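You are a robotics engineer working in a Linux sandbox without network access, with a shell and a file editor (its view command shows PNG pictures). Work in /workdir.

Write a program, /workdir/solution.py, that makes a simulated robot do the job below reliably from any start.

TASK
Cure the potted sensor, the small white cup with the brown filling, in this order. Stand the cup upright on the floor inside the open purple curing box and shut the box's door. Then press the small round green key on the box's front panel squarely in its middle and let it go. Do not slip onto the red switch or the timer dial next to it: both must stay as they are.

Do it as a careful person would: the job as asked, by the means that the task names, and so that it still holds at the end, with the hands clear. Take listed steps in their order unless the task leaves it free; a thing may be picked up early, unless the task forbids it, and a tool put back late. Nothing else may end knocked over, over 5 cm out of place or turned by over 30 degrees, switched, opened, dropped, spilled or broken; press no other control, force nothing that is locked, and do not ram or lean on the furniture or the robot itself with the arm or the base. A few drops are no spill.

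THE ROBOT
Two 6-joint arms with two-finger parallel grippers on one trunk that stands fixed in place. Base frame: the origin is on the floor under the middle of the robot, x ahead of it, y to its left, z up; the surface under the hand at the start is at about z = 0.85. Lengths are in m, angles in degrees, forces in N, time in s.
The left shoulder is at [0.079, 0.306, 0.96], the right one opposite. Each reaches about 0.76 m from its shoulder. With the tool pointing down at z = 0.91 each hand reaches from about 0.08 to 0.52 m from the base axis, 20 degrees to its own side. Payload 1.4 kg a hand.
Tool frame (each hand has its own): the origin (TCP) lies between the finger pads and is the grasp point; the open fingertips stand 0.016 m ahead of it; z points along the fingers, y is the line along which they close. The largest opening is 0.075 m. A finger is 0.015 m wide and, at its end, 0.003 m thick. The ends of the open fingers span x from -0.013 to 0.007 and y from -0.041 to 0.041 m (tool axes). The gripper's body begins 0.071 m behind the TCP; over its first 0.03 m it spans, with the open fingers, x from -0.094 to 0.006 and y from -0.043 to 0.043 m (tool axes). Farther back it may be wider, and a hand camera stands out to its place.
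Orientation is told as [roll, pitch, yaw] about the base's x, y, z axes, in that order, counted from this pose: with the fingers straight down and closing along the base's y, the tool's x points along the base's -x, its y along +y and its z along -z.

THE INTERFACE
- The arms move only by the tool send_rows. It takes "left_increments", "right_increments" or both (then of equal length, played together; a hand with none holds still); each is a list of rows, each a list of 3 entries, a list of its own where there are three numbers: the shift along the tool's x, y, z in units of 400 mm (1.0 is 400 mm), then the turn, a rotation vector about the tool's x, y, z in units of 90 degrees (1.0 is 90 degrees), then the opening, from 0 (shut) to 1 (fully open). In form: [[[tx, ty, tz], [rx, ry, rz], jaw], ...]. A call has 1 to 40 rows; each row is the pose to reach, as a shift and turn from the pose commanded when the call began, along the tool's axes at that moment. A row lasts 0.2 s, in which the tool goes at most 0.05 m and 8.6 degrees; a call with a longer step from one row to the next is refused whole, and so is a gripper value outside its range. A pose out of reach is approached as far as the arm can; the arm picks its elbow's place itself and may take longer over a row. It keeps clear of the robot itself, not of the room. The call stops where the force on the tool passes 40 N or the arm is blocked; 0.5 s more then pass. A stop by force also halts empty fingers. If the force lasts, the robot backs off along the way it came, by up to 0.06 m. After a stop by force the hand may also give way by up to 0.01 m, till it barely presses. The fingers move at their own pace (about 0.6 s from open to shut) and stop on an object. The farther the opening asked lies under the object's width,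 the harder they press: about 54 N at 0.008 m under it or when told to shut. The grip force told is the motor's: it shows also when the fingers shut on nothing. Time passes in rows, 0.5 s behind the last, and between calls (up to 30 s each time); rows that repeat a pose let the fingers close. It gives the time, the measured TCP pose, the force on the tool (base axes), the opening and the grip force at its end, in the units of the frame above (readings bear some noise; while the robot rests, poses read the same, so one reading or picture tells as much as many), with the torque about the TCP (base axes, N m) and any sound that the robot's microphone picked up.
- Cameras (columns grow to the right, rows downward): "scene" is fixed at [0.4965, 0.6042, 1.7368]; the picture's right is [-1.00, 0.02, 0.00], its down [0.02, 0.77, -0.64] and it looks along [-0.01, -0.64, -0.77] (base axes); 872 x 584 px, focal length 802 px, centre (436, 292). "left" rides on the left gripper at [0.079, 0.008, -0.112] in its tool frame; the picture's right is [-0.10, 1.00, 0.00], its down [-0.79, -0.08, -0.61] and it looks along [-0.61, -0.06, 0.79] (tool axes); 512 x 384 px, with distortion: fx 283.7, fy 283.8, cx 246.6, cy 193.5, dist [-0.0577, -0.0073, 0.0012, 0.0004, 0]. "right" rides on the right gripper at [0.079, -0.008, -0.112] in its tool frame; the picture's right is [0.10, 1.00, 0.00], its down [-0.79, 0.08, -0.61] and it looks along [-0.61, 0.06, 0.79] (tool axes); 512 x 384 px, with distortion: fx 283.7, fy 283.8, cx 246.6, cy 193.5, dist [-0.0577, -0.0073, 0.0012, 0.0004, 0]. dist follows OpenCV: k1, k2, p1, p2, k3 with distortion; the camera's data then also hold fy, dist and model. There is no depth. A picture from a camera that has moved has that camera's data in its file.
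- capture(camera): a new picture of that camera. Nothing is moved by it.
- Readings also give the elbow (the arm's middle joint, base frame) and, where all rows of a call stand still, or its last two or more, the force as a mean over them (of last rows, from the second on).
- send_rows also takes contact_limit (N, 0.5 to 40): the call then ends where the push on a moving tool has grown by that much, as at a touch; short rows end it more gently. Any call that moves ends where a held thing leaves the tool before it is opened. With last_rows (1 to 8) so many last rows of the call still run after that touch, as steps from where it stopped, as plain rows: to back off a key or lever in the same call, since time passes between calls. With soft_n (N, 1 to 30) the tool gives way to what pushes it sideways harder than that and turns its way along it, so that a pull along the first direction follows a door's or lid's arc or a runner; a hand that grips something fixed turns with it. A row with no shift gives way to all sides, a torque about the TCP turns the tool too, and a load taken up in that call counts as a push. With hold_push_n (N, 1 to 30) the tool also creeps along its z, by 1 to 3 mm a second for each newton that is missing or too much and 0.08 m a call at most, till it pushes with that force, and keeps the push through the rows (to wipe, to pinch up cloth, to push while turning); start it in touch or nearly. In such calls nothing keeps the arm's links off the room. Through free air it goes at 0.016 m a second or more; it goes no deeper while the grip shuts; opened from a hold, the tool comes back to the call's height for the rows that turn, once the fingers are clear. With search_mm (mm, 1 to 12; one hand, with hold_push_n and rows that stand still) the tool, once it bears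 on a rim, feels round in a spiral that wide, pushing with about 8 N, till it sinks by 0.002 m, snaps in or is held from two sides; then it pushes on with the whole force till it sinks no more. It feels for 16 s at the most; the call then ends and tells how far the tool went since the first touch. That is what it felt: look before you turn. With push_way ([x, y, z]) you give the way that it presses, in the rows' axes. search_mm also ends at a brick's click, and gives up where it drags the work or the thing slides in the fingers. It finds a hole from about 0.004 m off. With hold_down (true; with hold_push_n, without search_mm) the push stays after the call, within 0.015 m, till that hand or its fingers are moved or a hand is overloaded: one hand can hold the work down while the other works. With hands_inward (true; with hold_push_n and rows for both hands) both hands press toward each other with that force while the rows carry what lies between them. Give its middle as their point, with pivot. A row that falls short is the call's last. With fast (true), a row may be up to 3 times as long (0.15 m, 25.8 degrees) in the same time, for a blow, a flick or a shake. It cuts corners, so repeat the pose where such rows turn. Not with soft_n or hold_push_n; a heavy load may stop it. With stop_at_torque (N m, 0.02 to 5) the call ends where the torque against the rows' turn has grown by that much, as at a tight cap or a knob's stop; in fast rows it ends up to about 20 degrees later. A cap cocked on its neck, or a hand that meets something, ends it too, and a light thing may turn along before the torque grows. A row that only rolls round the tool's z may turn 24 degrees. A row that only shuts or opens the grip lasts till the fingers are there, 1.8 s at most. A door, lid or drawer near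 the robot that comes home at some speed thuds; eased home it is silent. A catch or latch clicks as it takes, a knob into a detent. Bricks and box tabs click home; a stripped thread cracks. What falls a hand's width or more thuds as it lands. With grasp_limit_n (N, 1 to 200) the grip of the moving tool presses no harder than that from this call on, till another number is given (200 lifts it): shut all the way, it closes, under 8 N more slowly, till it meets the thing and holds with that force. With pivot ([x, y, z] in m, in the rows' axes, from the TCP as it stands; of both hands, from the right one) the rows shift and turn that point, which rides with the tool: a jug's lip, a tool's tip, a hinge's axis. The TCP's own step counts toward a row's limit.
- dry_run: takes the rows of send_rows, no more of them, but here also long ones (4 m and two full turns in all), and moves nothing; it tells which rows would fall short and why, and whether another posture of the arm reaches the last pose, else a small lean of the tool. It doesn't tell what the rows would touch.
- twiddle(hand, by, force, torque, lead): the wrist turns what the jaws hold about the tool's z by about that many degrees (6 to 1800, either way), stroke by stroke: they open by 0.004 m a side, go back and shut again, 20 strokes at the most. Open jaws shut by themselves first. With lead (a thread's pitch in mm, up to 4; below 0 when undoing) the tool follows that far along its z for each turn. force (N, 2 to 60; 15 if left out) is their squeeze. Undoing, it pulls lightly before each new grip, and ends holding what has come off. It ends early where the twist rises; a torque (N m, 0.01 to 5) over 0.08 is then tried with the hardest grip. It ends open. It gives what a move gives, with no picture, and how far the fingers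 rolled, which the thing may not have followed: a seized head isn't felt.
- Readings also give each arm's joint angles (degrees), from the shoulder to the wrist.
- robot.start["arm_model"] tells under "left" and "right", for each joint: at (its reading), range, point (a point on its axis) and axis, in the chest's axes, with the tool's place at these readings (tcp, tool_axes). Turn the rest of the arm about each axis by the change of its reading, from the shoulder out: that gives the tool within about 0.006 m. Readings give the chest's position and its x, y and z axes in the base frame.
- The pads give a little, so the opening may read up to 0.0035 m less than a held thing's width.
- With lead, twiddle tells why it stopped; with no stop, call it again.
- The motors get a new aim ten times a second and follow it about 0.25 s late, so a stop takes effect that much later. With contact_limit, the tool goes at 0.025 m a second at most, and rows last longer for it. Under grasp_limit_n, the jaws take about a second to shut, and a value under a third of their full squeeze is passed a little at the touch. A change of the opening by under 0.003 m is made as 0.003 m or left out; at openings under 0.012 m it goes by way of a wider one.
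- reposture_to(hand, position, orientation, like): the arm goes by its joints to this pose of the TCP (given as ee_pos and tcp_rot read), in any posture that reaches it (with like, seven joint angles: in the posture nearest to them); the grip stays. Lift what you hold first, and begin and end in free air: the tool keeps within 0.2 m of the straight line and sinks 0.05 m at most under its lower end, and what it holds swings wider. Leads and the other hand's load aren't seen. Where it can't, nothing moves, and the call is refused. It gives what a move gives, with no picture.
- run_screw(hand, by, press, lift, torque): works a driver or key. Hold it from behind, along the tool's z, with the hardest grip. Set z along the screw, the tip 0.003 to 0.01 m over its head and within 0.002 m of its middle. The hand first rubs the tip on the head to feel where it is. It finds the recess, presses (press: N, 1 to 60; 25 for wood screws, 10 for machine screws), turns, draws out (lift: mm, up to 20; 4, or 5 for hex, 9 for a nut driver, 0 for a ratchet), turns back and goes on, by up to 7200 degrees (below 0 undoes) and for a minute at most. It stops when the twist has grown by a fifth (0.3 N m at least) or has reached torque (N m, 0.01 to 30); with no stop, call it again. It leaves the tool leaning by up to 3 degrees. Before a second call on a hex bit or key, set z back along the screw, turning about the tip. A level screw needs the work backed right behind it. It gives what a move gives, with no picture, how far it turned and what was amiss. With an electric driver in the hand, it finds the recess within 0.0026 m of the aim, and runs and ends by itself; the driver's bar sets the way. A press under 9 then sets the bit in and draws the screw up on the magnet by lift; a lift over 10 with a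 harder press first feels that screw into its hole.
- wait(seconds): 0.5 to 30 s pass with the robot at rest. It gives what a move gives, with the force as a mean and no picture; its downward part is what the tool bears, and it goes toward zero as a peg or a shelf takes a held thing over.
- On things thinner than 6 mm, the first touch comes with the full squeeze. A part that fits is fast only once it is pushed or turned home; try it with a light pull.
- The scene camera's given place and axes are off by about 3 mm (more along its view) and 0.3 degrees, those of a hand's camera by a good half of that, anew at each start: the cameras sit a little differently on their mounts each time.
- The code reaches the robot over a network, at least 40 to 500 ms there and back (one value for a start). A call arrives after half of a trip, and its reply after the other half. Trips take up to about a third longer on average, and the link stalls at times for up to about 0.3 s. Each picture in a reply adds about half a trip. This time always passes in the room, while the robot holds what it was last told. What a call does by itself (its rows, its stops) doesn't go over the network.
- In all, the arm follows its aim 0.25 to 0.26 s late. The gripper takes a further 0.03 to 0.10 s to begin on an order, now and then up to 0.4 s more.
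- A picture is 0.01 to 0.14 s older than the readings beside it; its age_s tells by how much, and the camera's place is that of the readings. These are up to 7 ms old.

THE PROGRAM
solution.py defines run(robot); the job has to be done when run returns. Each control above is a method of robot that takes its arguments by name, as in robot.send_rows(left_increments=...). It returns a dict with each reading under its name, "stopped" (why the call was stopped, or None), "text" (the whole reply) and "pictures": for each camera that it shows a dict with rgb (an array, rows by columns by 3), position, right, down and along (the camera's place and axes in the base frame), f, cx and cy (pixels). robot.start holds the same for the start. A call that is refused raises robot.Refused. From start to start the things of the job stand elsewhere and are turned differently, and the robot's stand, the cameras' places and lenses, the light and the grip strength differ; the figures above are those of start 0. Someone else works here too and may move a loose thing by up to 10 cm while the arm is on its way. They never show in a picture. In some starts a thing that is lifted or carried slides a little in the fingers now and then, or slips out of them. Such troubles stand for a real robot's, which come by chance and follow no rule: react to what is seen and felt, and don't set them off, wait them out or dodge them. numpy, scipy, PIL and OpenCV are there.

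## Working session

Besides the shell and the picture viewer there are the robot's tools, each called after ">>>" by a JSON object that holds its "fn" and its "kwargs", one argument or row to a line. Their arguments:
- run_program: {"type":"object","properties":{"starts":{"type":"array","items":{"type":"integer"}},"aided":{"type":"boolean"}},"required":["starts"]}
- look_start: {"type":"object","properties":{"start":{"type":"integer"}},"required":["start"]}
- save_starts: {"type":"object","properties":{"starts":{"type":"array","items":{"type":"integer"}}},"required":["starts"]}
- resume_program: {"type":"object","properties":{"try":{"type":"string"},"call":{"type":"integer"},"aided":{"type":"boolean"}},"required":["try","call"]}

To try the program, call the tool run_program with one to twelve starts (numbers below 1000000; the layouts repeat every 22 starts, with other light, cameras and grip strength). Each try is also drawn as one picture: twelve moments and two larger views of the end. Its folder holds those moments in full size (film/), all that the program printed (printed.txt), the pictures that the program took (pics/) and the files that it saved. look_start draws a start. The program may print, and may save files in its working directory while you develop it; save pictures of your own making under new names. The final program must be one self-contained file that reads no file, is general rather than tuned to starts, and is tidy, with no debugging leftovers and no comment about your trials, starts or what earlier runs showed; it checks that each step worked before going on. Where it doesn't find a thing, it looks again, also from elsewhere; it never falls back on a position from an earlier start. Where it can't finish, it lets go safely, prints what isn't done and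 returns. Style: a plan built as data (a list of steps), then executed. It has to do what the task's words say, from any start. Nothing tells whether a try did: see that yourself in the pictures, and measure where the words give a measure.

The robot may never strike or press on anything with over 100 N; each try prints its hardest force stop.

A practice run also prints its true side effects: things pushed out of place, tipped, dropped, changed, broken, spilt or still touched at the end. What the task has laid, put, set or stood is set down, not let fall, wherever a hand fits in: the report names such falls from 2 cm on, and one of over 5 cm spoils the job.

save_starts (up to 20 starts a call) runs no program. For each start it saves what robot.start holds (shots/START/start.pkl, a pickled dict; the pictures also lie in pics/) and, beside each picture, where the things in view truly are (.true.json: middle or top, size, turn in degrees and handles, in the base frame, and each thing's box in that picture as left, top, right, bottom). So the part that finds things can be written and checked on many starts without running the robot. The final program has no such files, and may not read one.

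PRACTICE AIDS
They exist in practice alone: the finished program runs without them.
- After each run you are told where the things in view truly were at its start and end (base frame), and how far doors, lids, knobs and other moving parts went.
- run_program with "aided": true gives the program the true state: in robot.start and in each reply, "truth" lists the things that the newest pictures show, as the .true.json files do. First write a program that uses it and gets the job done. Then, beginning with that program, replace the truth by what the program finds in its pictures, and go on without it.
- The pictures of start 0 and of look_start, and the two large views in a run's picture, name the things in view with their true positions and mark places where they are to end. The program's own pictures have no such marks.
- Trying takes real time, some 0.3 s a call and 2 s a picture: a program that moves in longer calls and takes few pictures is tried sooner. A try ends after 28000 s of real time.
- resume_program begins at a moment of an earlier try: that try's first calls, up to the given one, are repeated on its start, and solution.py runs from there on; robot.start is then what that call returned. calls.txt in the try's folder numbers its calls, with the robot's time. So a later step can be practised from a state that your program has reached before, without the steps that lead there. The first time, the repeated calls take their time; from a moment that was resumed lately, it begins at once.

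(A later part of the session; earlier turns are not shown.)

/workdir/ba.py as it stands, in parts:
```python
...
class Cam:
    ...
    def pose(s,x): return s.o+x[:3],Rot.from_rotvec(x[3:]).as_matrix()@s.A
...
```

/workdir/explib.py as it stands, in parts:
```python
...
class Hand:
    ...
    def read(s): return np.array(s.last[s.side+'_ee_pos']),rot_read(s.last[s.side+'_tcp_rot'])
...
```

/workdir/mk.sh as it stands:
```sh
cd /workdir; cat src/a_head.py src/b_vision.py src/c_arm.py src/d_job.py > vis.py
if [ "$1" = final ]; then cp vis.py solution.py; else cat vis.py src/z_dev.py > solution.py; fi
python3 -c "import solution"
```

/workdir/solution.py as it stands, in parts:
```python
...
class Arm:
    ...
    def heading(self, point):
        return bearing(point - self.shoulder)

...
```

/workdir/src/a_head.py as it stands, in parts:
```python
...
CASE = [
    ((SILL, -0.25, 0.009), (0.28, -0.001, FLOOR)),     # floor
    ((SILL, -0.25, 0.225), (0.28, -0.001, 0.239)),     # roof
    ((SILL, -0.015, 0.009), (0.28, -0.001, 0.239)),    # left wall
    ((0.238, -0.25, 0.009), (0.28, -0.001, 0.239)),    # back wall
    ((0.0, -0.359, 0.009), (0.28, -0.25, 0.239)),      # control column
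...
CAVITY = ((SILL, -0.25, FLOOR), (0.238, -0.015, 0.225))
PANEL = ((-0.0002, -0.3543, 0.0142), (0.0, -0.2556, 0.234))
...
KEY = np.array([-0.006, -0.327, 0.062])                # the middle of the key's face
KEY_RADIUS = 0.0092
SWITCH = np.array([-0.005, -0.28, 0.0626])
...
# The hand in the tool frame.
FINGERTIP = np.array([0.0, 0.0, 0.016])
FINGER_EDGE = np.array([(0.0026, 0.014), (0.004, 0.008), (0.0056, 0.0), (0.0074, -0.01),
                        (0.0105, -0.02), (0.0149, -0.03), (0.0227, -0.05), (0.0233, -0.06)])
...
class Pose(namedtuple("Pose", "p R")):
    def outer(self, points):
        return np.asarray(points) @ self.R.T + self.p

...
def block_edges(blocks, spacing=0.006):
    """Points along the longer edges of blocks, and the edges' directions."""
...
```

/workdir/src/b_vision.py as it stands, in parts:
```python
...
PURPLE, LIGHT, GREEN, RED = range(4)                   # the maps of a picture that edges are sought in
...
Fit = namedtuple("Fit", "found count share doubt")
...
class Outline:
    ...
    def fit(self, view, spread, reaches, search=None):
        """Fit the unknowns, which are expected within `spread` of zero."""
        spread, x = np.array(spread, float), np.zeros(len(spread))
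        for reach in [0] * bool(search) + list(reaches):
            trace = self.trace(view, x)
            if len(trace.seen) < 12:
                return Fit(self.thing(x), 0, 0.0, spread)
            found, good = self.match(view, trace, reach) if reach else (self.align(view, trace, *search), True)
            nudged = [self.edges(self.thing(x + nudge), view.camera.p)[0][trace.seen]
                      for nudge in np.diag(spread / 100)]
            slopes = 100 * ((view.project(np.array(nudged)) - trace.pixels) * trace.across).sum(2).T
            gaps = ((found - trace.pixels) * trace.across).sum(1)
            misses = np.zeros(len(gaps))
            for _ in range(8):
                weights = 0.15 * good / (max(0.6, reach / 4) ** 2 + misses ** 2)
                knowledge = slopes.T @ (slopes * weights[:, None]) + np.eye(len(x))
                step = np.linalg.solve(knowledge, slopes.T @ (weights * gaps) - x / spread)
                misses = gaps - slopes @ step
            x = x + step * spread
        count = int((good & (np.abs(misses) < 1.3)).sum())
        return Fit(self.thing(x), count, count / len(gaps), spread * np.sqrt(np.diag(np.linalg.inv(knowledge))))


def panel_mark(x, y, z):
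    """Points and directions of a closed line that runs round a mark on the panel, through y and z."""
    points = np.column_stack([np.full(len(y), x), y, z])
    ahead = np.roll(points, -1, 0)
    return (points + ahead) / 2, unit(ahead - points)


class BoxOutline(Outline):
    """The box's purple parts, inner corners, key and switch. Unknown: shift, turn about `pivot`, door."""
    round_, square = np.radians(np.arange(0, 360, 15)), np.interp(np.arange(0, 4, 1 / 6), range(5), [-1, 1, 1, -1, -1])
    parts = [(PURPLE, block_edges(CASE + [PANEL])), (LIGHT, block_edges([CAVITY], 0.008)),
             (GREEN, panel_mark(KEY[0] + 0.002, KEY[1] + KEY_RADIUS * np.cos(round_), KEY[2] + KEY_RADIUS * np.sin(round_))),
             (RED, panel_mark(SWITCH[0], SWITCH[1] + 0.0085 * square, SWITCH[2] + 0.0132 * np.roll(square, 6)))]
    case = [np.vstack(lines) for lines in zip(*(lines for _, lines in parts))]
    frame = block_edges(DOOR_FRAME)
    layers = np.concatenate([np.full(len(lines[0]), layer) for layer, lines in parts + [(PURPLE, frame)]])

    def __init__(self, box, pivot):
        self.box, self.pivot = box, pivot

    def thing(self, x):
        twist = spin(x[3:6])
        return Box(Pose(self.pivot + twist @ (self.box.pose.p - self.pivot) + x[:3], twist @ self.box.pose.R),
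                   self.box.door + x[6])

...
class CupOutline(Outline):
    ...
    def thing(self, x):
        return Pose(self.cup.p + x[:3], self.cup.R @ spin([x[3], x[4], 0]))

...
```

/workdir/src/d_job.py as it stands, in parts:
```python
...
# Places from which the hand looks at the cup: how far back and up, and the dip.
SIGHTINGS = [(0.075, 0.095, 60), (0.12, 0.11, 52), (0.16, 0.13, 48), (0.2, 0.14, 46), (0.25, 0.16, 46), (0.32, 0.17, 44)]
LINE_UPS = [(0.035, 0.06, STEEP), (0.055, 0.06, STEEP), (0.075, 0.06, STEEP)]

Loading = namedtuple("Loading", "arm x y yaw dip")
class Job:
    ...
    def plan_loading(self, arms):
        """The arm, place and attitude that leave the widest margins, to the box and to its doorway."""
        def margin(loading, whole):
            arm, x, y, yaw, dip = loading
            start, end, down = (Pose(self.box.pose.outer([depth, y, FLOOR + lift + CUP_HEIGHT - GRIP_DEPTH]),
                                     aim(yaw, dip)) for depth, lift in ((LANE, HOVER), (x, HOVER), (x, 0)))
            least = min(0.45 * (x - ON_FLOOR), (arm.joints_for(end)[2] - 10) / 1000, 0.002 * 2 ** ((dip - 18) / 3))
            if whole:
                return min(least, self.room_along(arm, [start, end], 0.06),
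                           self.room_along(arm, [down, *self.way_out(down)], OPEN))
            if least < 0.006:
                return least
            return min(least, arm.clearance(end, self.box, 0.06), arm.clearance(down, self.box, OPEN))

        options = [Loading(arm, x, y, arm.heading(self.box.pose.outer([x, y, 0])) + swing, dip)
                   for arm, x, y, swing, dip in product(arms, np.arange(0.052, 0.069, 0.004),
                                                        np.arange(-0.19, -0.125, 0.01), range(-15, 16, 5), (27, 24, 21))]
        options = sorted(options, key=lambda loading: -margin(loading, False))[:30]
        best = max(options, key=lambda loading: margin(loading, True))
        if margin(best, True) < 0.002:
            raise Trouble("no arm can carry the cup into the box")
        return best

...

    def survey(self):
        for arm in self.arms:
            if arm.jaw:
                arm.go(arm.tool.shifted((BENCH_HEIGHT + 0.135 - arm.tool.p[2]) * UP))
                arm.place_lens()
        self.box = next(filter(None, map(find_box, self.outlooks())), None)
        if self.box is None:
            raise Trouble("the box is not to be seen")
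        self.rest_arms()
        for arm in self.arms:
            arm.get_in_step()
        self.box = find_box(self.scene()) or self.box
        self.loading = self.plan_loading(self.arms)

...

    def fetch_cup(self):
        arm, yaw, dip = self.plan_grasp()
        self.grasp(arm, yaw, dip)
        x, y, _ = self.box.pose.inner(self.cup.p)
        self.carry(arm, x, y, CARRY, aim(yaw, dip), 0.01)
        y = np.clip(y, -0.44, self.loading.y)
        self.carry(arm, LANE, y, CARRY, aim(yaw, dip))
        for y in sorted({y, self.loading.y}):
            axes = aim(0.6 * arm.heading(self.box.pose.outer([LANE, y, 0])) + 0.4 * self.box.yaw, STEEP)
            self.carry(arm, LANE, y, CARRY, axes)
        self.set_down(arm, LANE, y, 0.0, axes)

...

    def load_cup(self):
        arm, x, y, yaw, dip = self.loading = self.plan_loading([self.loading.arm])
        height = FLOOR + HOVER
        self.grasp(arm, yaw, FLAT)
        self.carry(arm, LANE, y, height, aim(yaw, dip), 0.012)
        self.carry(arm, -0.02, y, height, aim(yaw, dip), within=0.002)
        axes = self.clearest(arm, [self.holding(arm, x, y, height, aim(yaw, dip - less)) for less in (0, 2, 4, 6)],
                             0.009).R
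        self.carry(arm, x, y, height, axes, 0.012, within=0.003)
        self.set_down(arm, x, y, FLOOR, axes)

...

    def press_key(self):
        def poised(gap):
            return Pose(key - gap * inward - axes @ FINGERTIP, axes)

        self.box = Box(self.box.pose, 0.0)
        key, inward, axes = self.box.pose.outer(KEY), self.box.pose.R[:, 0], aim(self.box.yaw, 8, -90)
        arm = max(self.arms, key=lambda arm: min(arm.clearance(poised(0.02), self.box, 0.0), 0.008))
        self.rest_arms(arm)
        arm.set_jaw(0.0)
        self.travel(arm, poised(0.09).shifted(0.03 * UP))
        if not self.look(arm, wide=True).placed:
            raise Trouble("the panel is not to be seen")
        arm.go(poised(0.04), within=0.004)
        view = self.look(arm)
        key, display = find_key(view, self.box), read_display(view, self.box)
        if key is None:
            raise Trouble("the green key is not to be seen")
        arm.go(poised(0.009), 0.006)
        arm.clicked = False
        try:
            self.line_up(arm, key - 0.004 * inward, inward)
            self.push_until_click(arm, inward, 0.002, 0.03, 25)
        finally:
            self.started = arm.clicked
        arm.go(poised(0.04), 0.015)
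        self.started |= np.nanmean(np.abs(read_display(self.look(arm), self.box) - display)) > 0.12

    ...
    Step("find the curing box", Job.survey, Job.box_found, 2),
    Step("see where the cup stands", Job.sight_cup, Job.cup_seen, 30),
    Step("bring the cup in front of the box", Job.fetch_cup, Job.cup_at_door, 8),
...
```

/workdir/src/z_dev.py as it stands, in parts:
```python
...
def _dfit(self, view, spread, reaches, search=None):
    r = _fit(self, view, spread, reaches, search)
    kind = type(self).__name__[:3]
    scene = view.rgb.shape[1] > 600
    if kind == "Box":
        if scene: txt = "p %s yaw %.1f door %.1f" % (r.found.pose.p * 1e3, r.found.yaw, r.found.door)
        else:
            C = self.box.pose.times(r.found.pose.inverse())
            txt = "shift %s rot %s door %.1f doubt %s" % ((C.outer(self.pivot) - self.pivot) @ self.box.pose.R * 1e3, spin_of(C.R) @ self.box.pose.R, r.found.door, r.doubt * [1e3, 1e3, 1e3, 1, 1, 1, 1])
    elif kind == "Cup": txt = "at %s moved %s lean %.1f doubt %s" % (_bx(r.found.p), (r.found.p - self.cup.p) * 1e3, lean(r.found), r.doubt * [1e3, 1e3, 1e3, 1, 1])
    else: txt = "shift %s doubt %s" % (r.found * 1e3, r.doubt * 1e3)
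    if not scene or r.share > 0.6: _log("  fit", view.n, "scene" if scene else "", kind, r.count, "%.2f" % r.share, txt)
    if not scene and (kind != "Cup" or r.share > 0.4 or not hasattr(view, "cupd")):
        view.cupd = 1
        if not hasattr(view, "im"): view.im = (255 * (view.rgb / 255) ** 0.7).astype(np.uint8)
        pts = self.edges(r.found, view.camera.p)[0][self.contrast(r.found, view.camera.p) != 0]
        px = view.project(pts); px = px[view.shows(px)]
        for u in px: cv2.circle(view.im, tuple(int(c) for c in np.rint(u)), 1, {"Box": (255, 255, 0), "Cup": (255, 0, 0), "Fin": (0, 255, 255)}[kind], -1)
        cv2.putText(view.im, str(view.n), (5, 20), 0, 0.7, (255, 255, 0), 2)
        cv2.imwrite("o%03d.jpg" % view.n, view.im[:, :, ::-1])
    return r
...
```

View /workdir/v/a.png

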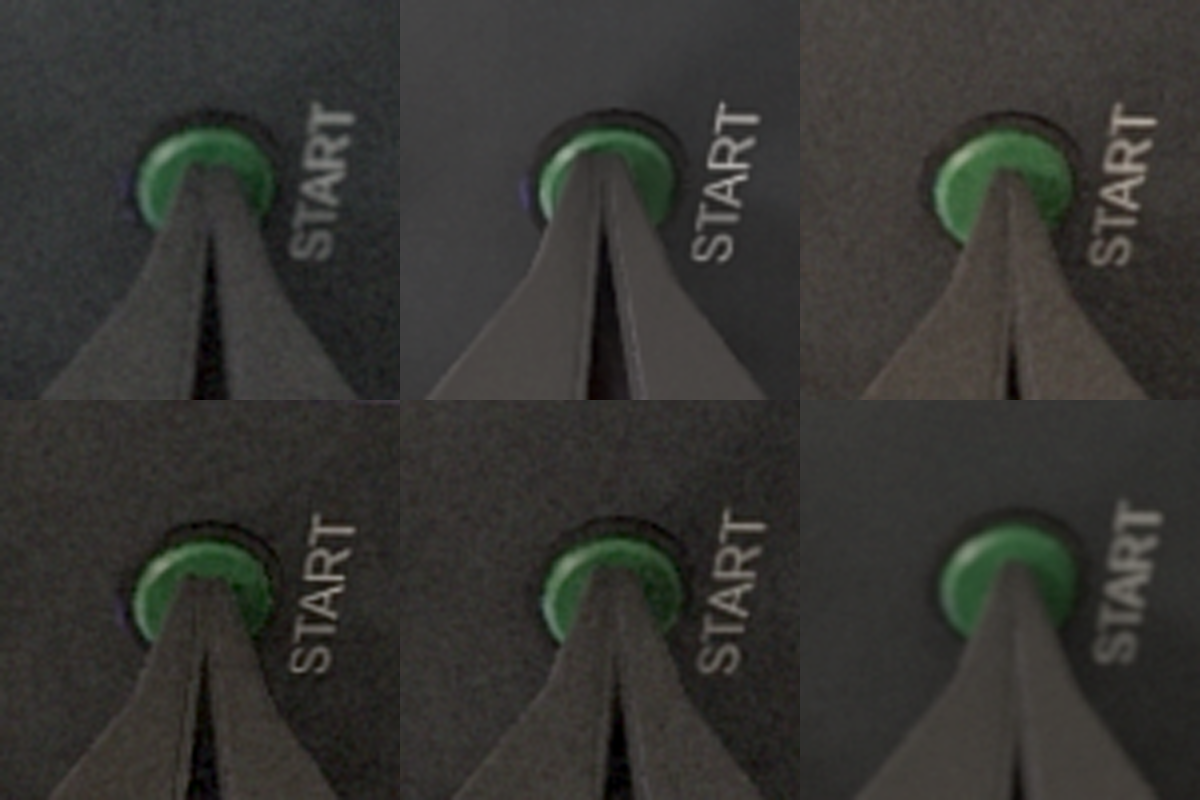

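```bash
cd /workdir; sed -i 's/^FINGERTIP = np.array(\[0.0, 0.0, 0.016\])/FINGERTIP = np.array([-0.001, 0.0, 0.016])/' src/a_head.py; for s in 63 64; do echo == $s; grep -v flaws runs/016_start$s/log.txt | grep -B9 -A16 TROUBLE | grep -v " Box " | cut -c1-150; done
```

```text
== 63
  r - 10 to [-107.9 -416.4  140. ] err [-1.9 -3.7 -0.7] 0.4 F [-5.   0.1 -1.4] o 74.5 bend 57 
  fit 8  Cup 102 0.96 at [ -36.3 -413.5   44.9] moved [ 0.8  0.1 -0.1] lean 0.3 doubt [1.3 0.3 1.1 0.7 0.7]
fetch_cup t=42
grasp t=42
  r - 6 to [ -71.2 -415.9  104.9] err [ 1.9 -0.1 -1.6] 0.3 F [ 4.7 -0.8  1.3] o 74.5 bend 77 
  fit 9  Cup 15 0.15 at [ -40.5 -414.1   39.9] moved [-4.2 -0.6 -5.1] lean 0.7 doubt [12.2  3.7  6.9  1.3  1.8]
TROUBLE the cup is not in front of the hand
recover t=44
measure_door t=44
sight_cup t=44
  r - 6 to [-111.1 -418.7  139.9] err [-0.4  0.4 -0.5] 0.7 F [-5.  -0.8 -2.3] o 74.5 bend 57 
  fit 11  Cup 102 0.98 at [ -91.6 -351.6   44.6] moved [ 2.   0.3 -0.4] lean 1.1 doubt [0.7 0.5 0.9 0.6 0.6]
sight_cup t=48
  r - 6 to [-165.  -366.8  139.6] err [ 3.2 -1.1 -0.2] 0.7 F [4.4 0.1 0.7] o 74.5 bend 73 
  fit 12  Cup 104 0.98 at [ -90.4 -351.4   43.6] moved [ 1.8  0.5 -1.4] lean 1.0 doubt [1.1 0.4 1.1 0.7 0.7]
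fetch_cup t=50
grasp t=50
  r - 6 to [-124.7 -358.5  103.6] err [-2.3  2.4  3. ] 0.3 F [5.4 0.3 2.3] o 74.5 bend 90 
  r - 1 to [-124.7 -358.5  103.6] err [0.4 0.7 2.4] 0.5 F [0.2 0.7 4.1] o 74.5 bend 90 
== 64
  fit 8  Cup 100 0.94 at [-106.6 -537.1   45.3] moved [ 0.  -0.1  0.3] lean 0.8 doubt [1.2 0.3 1.1 0.7 0.7]
fetch_cup t=46
grasp t=46
  r - 6 to [-141.  -530.6  105.3] err [ 1.3  1.4 -0.5] 0.3 F [ 3.  -0.6  1.3] o 75.0 bend 96 
  fit 9  Cup 97 0.92 at [-105.9 -536.3   45.9] moved [0.7 0.8 0.6] lean 1.3 doubt [0.8 0.2 0.5 0.5 0.5]
  r - 10 to [-105.9 -536.3   38.9] err [ 0.6 -0.4  2.9] 0.5 F [0.1 0.  0.1] o 75.0 bend 96 
  r - 1 to [-105.9 -536.3   38.9] err [-1.1  0.3 -0.6] 0.4 F [-2.4  0.1  0.9] o 75.0 bend 96 
TROUBLE the cup is not in the hand
recover t=60
let_go t=60
  r - 6 to [-129.7 -532.    62.8] err [ 0.6 -0.4 -1.5] 0.3 F [ 4.8 -1.3 -0.7] o 75.0 bend 99 
  r - 6 to [-147.1 -528.8   80.5] err [-0.5  0.9 -1.2] 0.1 F [ 2.8 -1.  -0.4] o 75.0 bend 102 
measure_door t=66
sight_cup t=66
  r - 6 to [-178.5 -522.9  140. ] err [ 0.7 -0.5 -3. ] 0.4 F [-1.5  1.5 -1.4] o 75.0 bend 79 
  fit 11  Cup 94 0.99 at [-163.1 -566.5   45.7] moved [1.5 0.  0.7] lean 1.2 doubt [0.7 0.4 0.9 0.6 0.6]
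sight_cup t=69
  r - 6 to [-235.2 -545.8  140.7] err [0.2 0.  1.5] 0.5 F [4.5 0.1 1.3] o 75.0 bend 91 
  fit 12  Cup 104 0.98 at [-164.6 -566.3   47.4] moved [-2.7  0.8  2.4] lean 1.6 doubt [1.2 0.4 1.1 0.7 0.7]
fetch_cup t=72
grasp t=72
```

```bash
cd /workdir; python3 - <<'EOF'
import glob, re, numpy as np
for d in sorted(glob.glob('runs/01[469]_*')):
    last=None; big=[]; leans=[]
    for l in open(d+'/log.txt'):
        if l.startswith('grasp'): last=None
        if l.startswith('   held'):
            v=np.array(re.search(r'\[(.*)\]',l).group(1).split(),float); leans.append(float(l.split()[-1]))
            if last is not None: big.append(np.linalg.norm(v-last))
            last=v
    print(d[5:], 'max change %.1f'%max(big), 'max lean %.1f'%max(leans), end=' | ')
EOF
echo; python3 -m pyflakes vis.py 2>&1 | head; python3 - <<'EOF'
import re
s=open('/workdir/vis.py').read()
names=set(re.findall(r'^\s*def (\w+)',s,re.M))|set(re.findall(r'\b([A-Z][A-Z_]{2,})\b',s))|set(re.findall(r'self\.(\w+)',s))
print([n for n in names if len(re.findall(r'\b'+n+r'\b',s))<2])
print([ (i+1,len(l)) for i,l in enumerate(s.splitlines()) if len(l)>120])
print(len(s.splitlines()), re.findall(r'.*doubt.*',s))
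EOF
```

```text
014_start52 max change 2.2 max lean 6.3 | 014_start53 max change 1.2 max lean 9.7 | 014_start54 max change 0.5 max lean 3.4 | 014_start55 max change 0.9 max lean 6.4 | 014_start56 max change 2.3 max lean 4.7 | 014_start57 max change 6.4 max lean 8.0 | 014_start58 max change 1.2 max lean 9.3 | 014_start59 max change 2.3 max lean 4.4 | 016_start60 max change 1.3 max lean 6.1 | 016_start61 max change 0.8 max lean 3.9 | 016_start62 max change 1.2 max lean 3.3 | 016_start63 max change 0.8 max lean 3.5 | 016_start64 max change 0.6 max lean 4.0 | 016_start65 max change 2.5 max lean 9.1 | 019_start66 max change 1.8 max lean 4.0 | 019_start67 max change 1.3 max lean 3.6 | 019_start68 max change 2.6 max lean 3.5 | 019_start71 max change 1.2 max lean 4.1 | 019_start75 max change 1.3 max lean 5.2 | 019_start81 max change 1.8 max lean 3.3 | 
python3.13: No module named pyflakes
['CC_STAT_AREA', 'ZYZ']
[(355, 125), (782, 121), (1011, 121)]
1273 ['Fit = namedtuple("Fit", "found count share doubt")']
```

```bash
cd /workdir; grep -E "^   held|^grasp|^set_down|^load|^fetch| Cup " runs/014_start57/log.txt | cut -c1-110 | sed -n '1,40p'; grep -E "^   held|^grasp|^set_down|^load|^fetch" runs/014_start53/log.txt | cut -c1-110 | tr '\n' ';'
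```

```text
  fit 5 scene Cup 101 0.95 at [ -67.  -424.9   45.4] moved [ 0.3 -0.3  0.4] lean 0.1 doubt [0.3 3.  3.4 0.3 0.
  fit 8  Cup 102 0.96 at [ -68.1 -420.4   44.4] moved [ 1.   0.2 -0.6] lean 1.4 doubt [1.2 0.3 1.1 0.7 0.7]
  fit 8  Cup 9 0.23 at [-185.8 -324.6   33. ] moved [-12.9   3.2 -12. ] lean 0.3 doubt [ 8.6  8.8 13.6  2.   2
fetch_cup t=42
grasp t=42
  fit 9  Cup 100 0.94 at [ -69.4 -420.    45.3] moved [-1.3  0.5  0.9] lean 1.5 doubt [0.8 0.2 0.5 0.5 0.5]
  fit 10  Cup 46 0.96 at [ -71.1 -418.7   67. ] moved [-1.9  1.4 -2.6] lean 2.7 doubt [0.5 0.4 0.3 0.6 0.4]
   held [-0.4  0.9 -3.6] lean 2.7
  fit 11  Cup 46 0.98 at [ -86.7 -418.7   69.8] moved [ 0.6 -0.3  0.3] lean 2.4 doubt [0.6 0.4 0.3 0.6 0.4]
   held [-1.1  0.5 -3.4] lean 2.4
  fit 12  Cup 45 0.96 at [ -87.1 -420.2   71.6] moved [-0.2  0.  -0.1] lean 2.2 doubt [0.6 0.4 0.3 0.6 0.4]
   held [-0.9  0.5 -3.4] lean 2.2
  fit 13  Cup 43 0.93 at [ -84.6 -161.4   69.6] moved [-2.3 -1.6  1.8] lean 0.8 doubt [0.6 0.4 0.3 0.7 0.4]
   held [-0.3 -0.2 -6.6] lean 0.8
set_down t=67
  fit 14  Cup 101 0.95 at [ -84.  -158.5   44.2] moved [ 1.9  0.6 -0.8] lean 0.4 doubt [1.3 0.5 1.1 0.8 0.7]
load_cup t=80
grasp t=80
  fit 15  Cup 100 0.94 at [ -84.1 -159.2   44.9] moved [-0.1 -0.7  0.7] lean 0.4 doubt [0.8 0.3 0.5 0.5 0.5]
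  fit 16  Cup 34 1.00 at [ -90.9 -162.    95.4] moved [-1.   1.7 -1.2] lean 4.0 doubt [1.5 0.6 0.6 0.9 1.7]
   held [-3.4  0.4 -2.4] lean 4.0
  fit 17  Cup 34 1.00 at [ -22.2 -161.3   93.6] moved [-0.2 -0.3  0.3] lean 4.3 doubt [1.5 0.7 0.6 0.9 1.7]
   held [-3.6  0.2 -2.8] lean 4.3
  fit 18  Cup 29 0.81 at [  66.3 -159.1   91.7] moved [ 5.7  2.8 -1. ] lean 8.0 doubt [1.9 0.8 0.6 1.1 2. ]
   held [-5.1  1.4  3.3] lean 8.0
set_down t=101
  fit 19  Cup 84 0.79 at [  61.5 -164.1   80.1] moved [-0.8  0.2  0.1] lean 0.4 doubt [2.1 0.7 1.4 0.9 0.8]
fetch_cup t=39;grasp t=39;   held [-5.8  1.4 -6.4] lean 0.8;   held [-5.3  0.7 -6. ] lean 1.0;   held [-5.4  0.7 -6.7] lean 5.5;   held [-5.1  0.7 -7.9] lean 5.3;set_down t=60;load_cup t=71;grasp t=71;   held [-2.2  0.9 -3.9] lean 3.2;   held [-2.   0.7 -3.7] lean 3.7;   held [-2.1  0.3 -3.6] lean 9.7;set_down t=93;
```

```bash
cd /workdir; python3 - <<'EOF'
import re
def sub(p, a, b):
    s = open(p).read(); assert s.count(a) == 1, (p, a, s.count(a)); open(p, 'w').write(s.replace(a, b))
v='src/b_vision.py'
sub(v, 'Fit = namedtuple("Fit", "found count share doubt")', 'Fit = namedtuple("Fit", "found count share")           # with the number and share of edge points that agree')
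sub(v, 'return Fit(self.thing(x), 0, 0.0, spread)', 'return Fit(self.thing(x), 0, 0.0)')
sub(v, 'count / len(gaps), spread * np.sqrt(np.diag(np.linalg.inv(knowledge))))', 'count / len(gaps))')
sub(v, '''    round_, square = np.radians(np.arange(0, 360, 15)), np.interp(np.arange(0, 4, 1 / 6), range(5), [-1, 1, 1, -1, -1])
    parts = [(PURPLE, block_edges(CASE + [PANEL])), (LIGHT, block_edges([CAVITY], 0.008)),
             (GREEN, panel_mark(KEY[0] + 0.002, KEY[1] + KEY_RADIUS * np.cos(round_), KEY[2] + KEY_RADIUS * np.sin(round_))),
             (RED, panel_mark(SWITCH[0], SWITCH[1] + 0.0085 * square, SWITCH[2] + 0.0132 * np.roll(square, 6)))]
''', '''    circle = np.radians(np.arange(0, 360, 15))
    square = np.interp(np.arange(0, 4, 1 / 6), range(5), [-1, 1, 1, -1, -1])
    parts = [(PURPLE, block_edges(CASE + [PANEL])), (LIGHT, block_edges([CAVITY], 0.008)),
             (GREEN, panel_mark(KEY + [0.002, 0, 0], KEY_RADIUS * np.cos(circle), KEY_RADIUS * np.sin(circle))),
             (RED, panel_mark(SWITCH, 0.0085 * square, 0.0132 * np.roll(square, 6)))]
''')
sub(v, '''def panel_mark(x, y, z):
    """Points and directions of a closed line that runs round a mark on the panel, through y and z."""
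    points = np.column_stack([np.full(len(y), x), y, z])
''', '''def panel_mark(middle, y, z):
    """Points and directions of a closed line round a mark on the panel, by y and z from its middle."""
    points = middle + np.column_stack([np.zeros(len(y)), y, z])
''')
j='src/d_job.py'
sub(j, '''SIGHTINGS = [(0.075, 0.095, 60), (0.12, 0.11, 52), (0.16, 0.13, 48), (0.2, 0.14, 46), (0.25, 0.16, 46), (0.32, 0.17, 44)]''',
 '''SIGHTINGS = [(0.075, 0.095, 60), (0.12, 0.11, 52), (0.16, 0.13, 48),
             (0.2, 0.14, 46), (0.25, 0.16, 46), (0.32, 0.17, 44)]''')
sub(j, '''        options = [Loading(arm, x, y, arm.heading(self.box.pose.outer([x, y, 0])) + swing, dip)
                   for arm, x, y, swing, dip in product(arms, np.arange(0.052, 0.069, 0.004),
                                                        np.arange(-0.19, -0.125, 0.01), range(-15, 16, 5), (27, 24, 21))]
''', '''        places = product(np.arange(0.052, 0.069, 0.004), np.arange(-0.19, -0.125, 0.01))
        options = [Loading(arm, x, y, arm.heading(self.box.pose.outer([x, y, 0])) + swing, dip)
                   for arm, (x, y), swing, dip in product(arms, places, range(-15, 16, 5), (27, 24, 21))]
''')
sub(j, 'Job.cup_seen, 30)', 'Job.cup_seen, 20)')
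sub(j, '''    def survey(self):
''', '''    def survey(self):
        """Measure the hand cameras, find the box and choose how to load it."""
''')
sub(j, '''    def fetch_cup(self):
''', '''    def fetch_cup(self):
        """Carry the cup low along the box and stand it before the doorway, for a flatter grip."""
''')
sub(j, '''    def load_cup(self):
''', '''    def load_cup(self):
        """Lift the cup over the sill and set it down on the box's floor."""
''')
sub(j, '''    def press_key(self):
''', '''    def press_key(self):
        """Press the key with the shut fingertips; its click or the display tells that it took."""
''')
sub('src/a_head.py', 'FINGERTIP = np.array([-0.001, 0.0, 0.016])', 'FINGERTIP = np.array([-0.001, 0.0, 0.016])             # the middle of the shut fingers\' end')
s=open('src/a_head.py').read()
sub('src/a_head.py', 'FINGER_EDGE = np.array([', '# A finger\'s thickness, and the z at which it is so thick.\nFINGER_EDGE = np.array([')
z='src/z_dev.py'
s=open(z).read()
s=s.replace(' doubt %s"','"').replace(', r.doubt * [1e3, 1e3, 1e3, 1, 1, 1, 1])',')').replace(', r.doubt * [1e3, 1e3, 1e3, 1, 1])',')').replace('(r.found * 1e3, r.doubt * 1e3)','(r.found * 1e3)')
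open(z,'w').write(s)
EOF
grep -c doubt src/z_dev.py; sh mk.sh final; awk 'length>120' solution.py | wc -l; grep -nE "open\(|pickle|imwrite|truth|import " solution.py; grep -n "print(" solution.py; grep -n "#" solution.py | cut -c1-140; md5sum solution.py; cp solution.py final_candidate.py
```

```text
0
0
6:from collections import Counter, namedtuple
7:from functools import lru_cache
8:from itertools import dropwhile, product
10:import cv2
11:import numpy as np
12:from scipy.ndimage import map_coordinates
13:from scipy.spatial.transform import Rotation
1248:            print("Trouble:", trouble)
1275:            print("Not done:", "; ".join(step.what for step in pending))
1280:    print("The cup is in the shut box, and the start key was pressed.")
18:# The curing box in its own frame: the origin lies on the bench under the door's hinge, x points
19:# into the box, y to the left and z up. A block is a pair of opposite corners.
22:    ((SILL, -0.25, 0.009), (0.28, -0.001, FLOOR)),     # floor
23:    ((SILL, -0.25, 0.225), (0.28, -0.001, 0.239)),     # roof
24:    ((SILL, -0.015, 0.009), (0.28, -0.001, 0.239)),    # left wall
25:    ((0.238, -0.25, 0.009), (0.28, -0.001, 0.239)),    # back wall
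26:    ((0.0, -0.359, 0.009), (0.28, -0.25, 0.239)),      # control column
31:    ((-0.024, -0.323, 0.11), (0.0, -0.287, 0.146)),    # timer dial
32:    ((-0.011, -0.338, 0.047), (0.0, -0.27, 0.077)),    # power switch and start key
34:DOOR_FRAME = [                                         # as it stands when shut
43:NEIGHBOURS = [                                         # the rest of the bench is taken to be in use
49:KEY = np.array([-0.006, -0.327, 0.062])                # the middle of the key's face
56:# The hand in the tool frame.
57:FINGERTIP = np.array([-0.001, 0.0, 0.016])             # the middle of the shut fingers' end
58:# A finger's thickness, and the z at which it is so thick.
61:FINGER_FACE = 0.007                                    # x of the face that the hand camera sees
68:# ---------------------------------------------------------------------------------- geometry
199:# ------------------------------------------------------------------------------------ vision
201:PURPLE, LIGHT, GREEN, RED = range(4)                   # the maps of a picture that edges are sought in
221:        self.placed = False                            # whether the box in it has placed the camera
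262:Fit = namedtuple("Fit", "found count share")           # with the number and share of edge points that agree
560:# -------------------------------------------------------------------------------------- arms
563:WRIST = np.array([-0.0444, 0.0, -0.1662])              # in the tool frame
564:# The joints: heading, slope of the upper arm, bend of the elbow, the wrist's pitch, yaw and roll.
566:FRICTION = np.array([0.2, 0.68, 0.45, 0.48, 0.32, 0.28])   # how far each joint trails its aim
626:        self.flaws = np.zeros(len(FLAW_SPREAD))        # offsets of the joints and of the shoulder
627:        self.lens_shift = np.zeros(3)                  # of the hand camera, in the tool frame
629:        self.jaw, self.held, self.clicked = 1.0, None, False   # held: the cup's pose in the tool frame
774:# --------------------------------------------------------------------------------------- job
777:GRIP_DEPTH = 0.007                                     # of the tool under the cup's rim
778:STEEP, FLAT = 45.0, 31.0                               # dips of the fingers: to fetch, and to load
779:LANE = -0.088                                          # x of the free strip of bench along the box
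780:CARRY, HOVER = 0.026, 0.011                            # of the cup's foot over bench and box floor
781:ON_FLOOR, DEEP_ENOUGH = 0.046, 0.06                    # least x of the cup: to stand, and to stay
782:PUSH_HEIGHT = 0.221                                    # on the door's frame, above its handle
783:# Places from which the hand looks at the cup: how far back and up, and the dip.
796:        self.cup, self.seen = None, False              # its last known pose; whether it was seen there
799:    # Looking
874:    # Moving
939:    # Handling the cup
1056:    # The steps, and their checks
1089:        if self.cup is None and self.in_box(expected.p):      # the filling hardly shows in there
c2b4df38416a0b3f305221ca8e1a430e  solution.py
```

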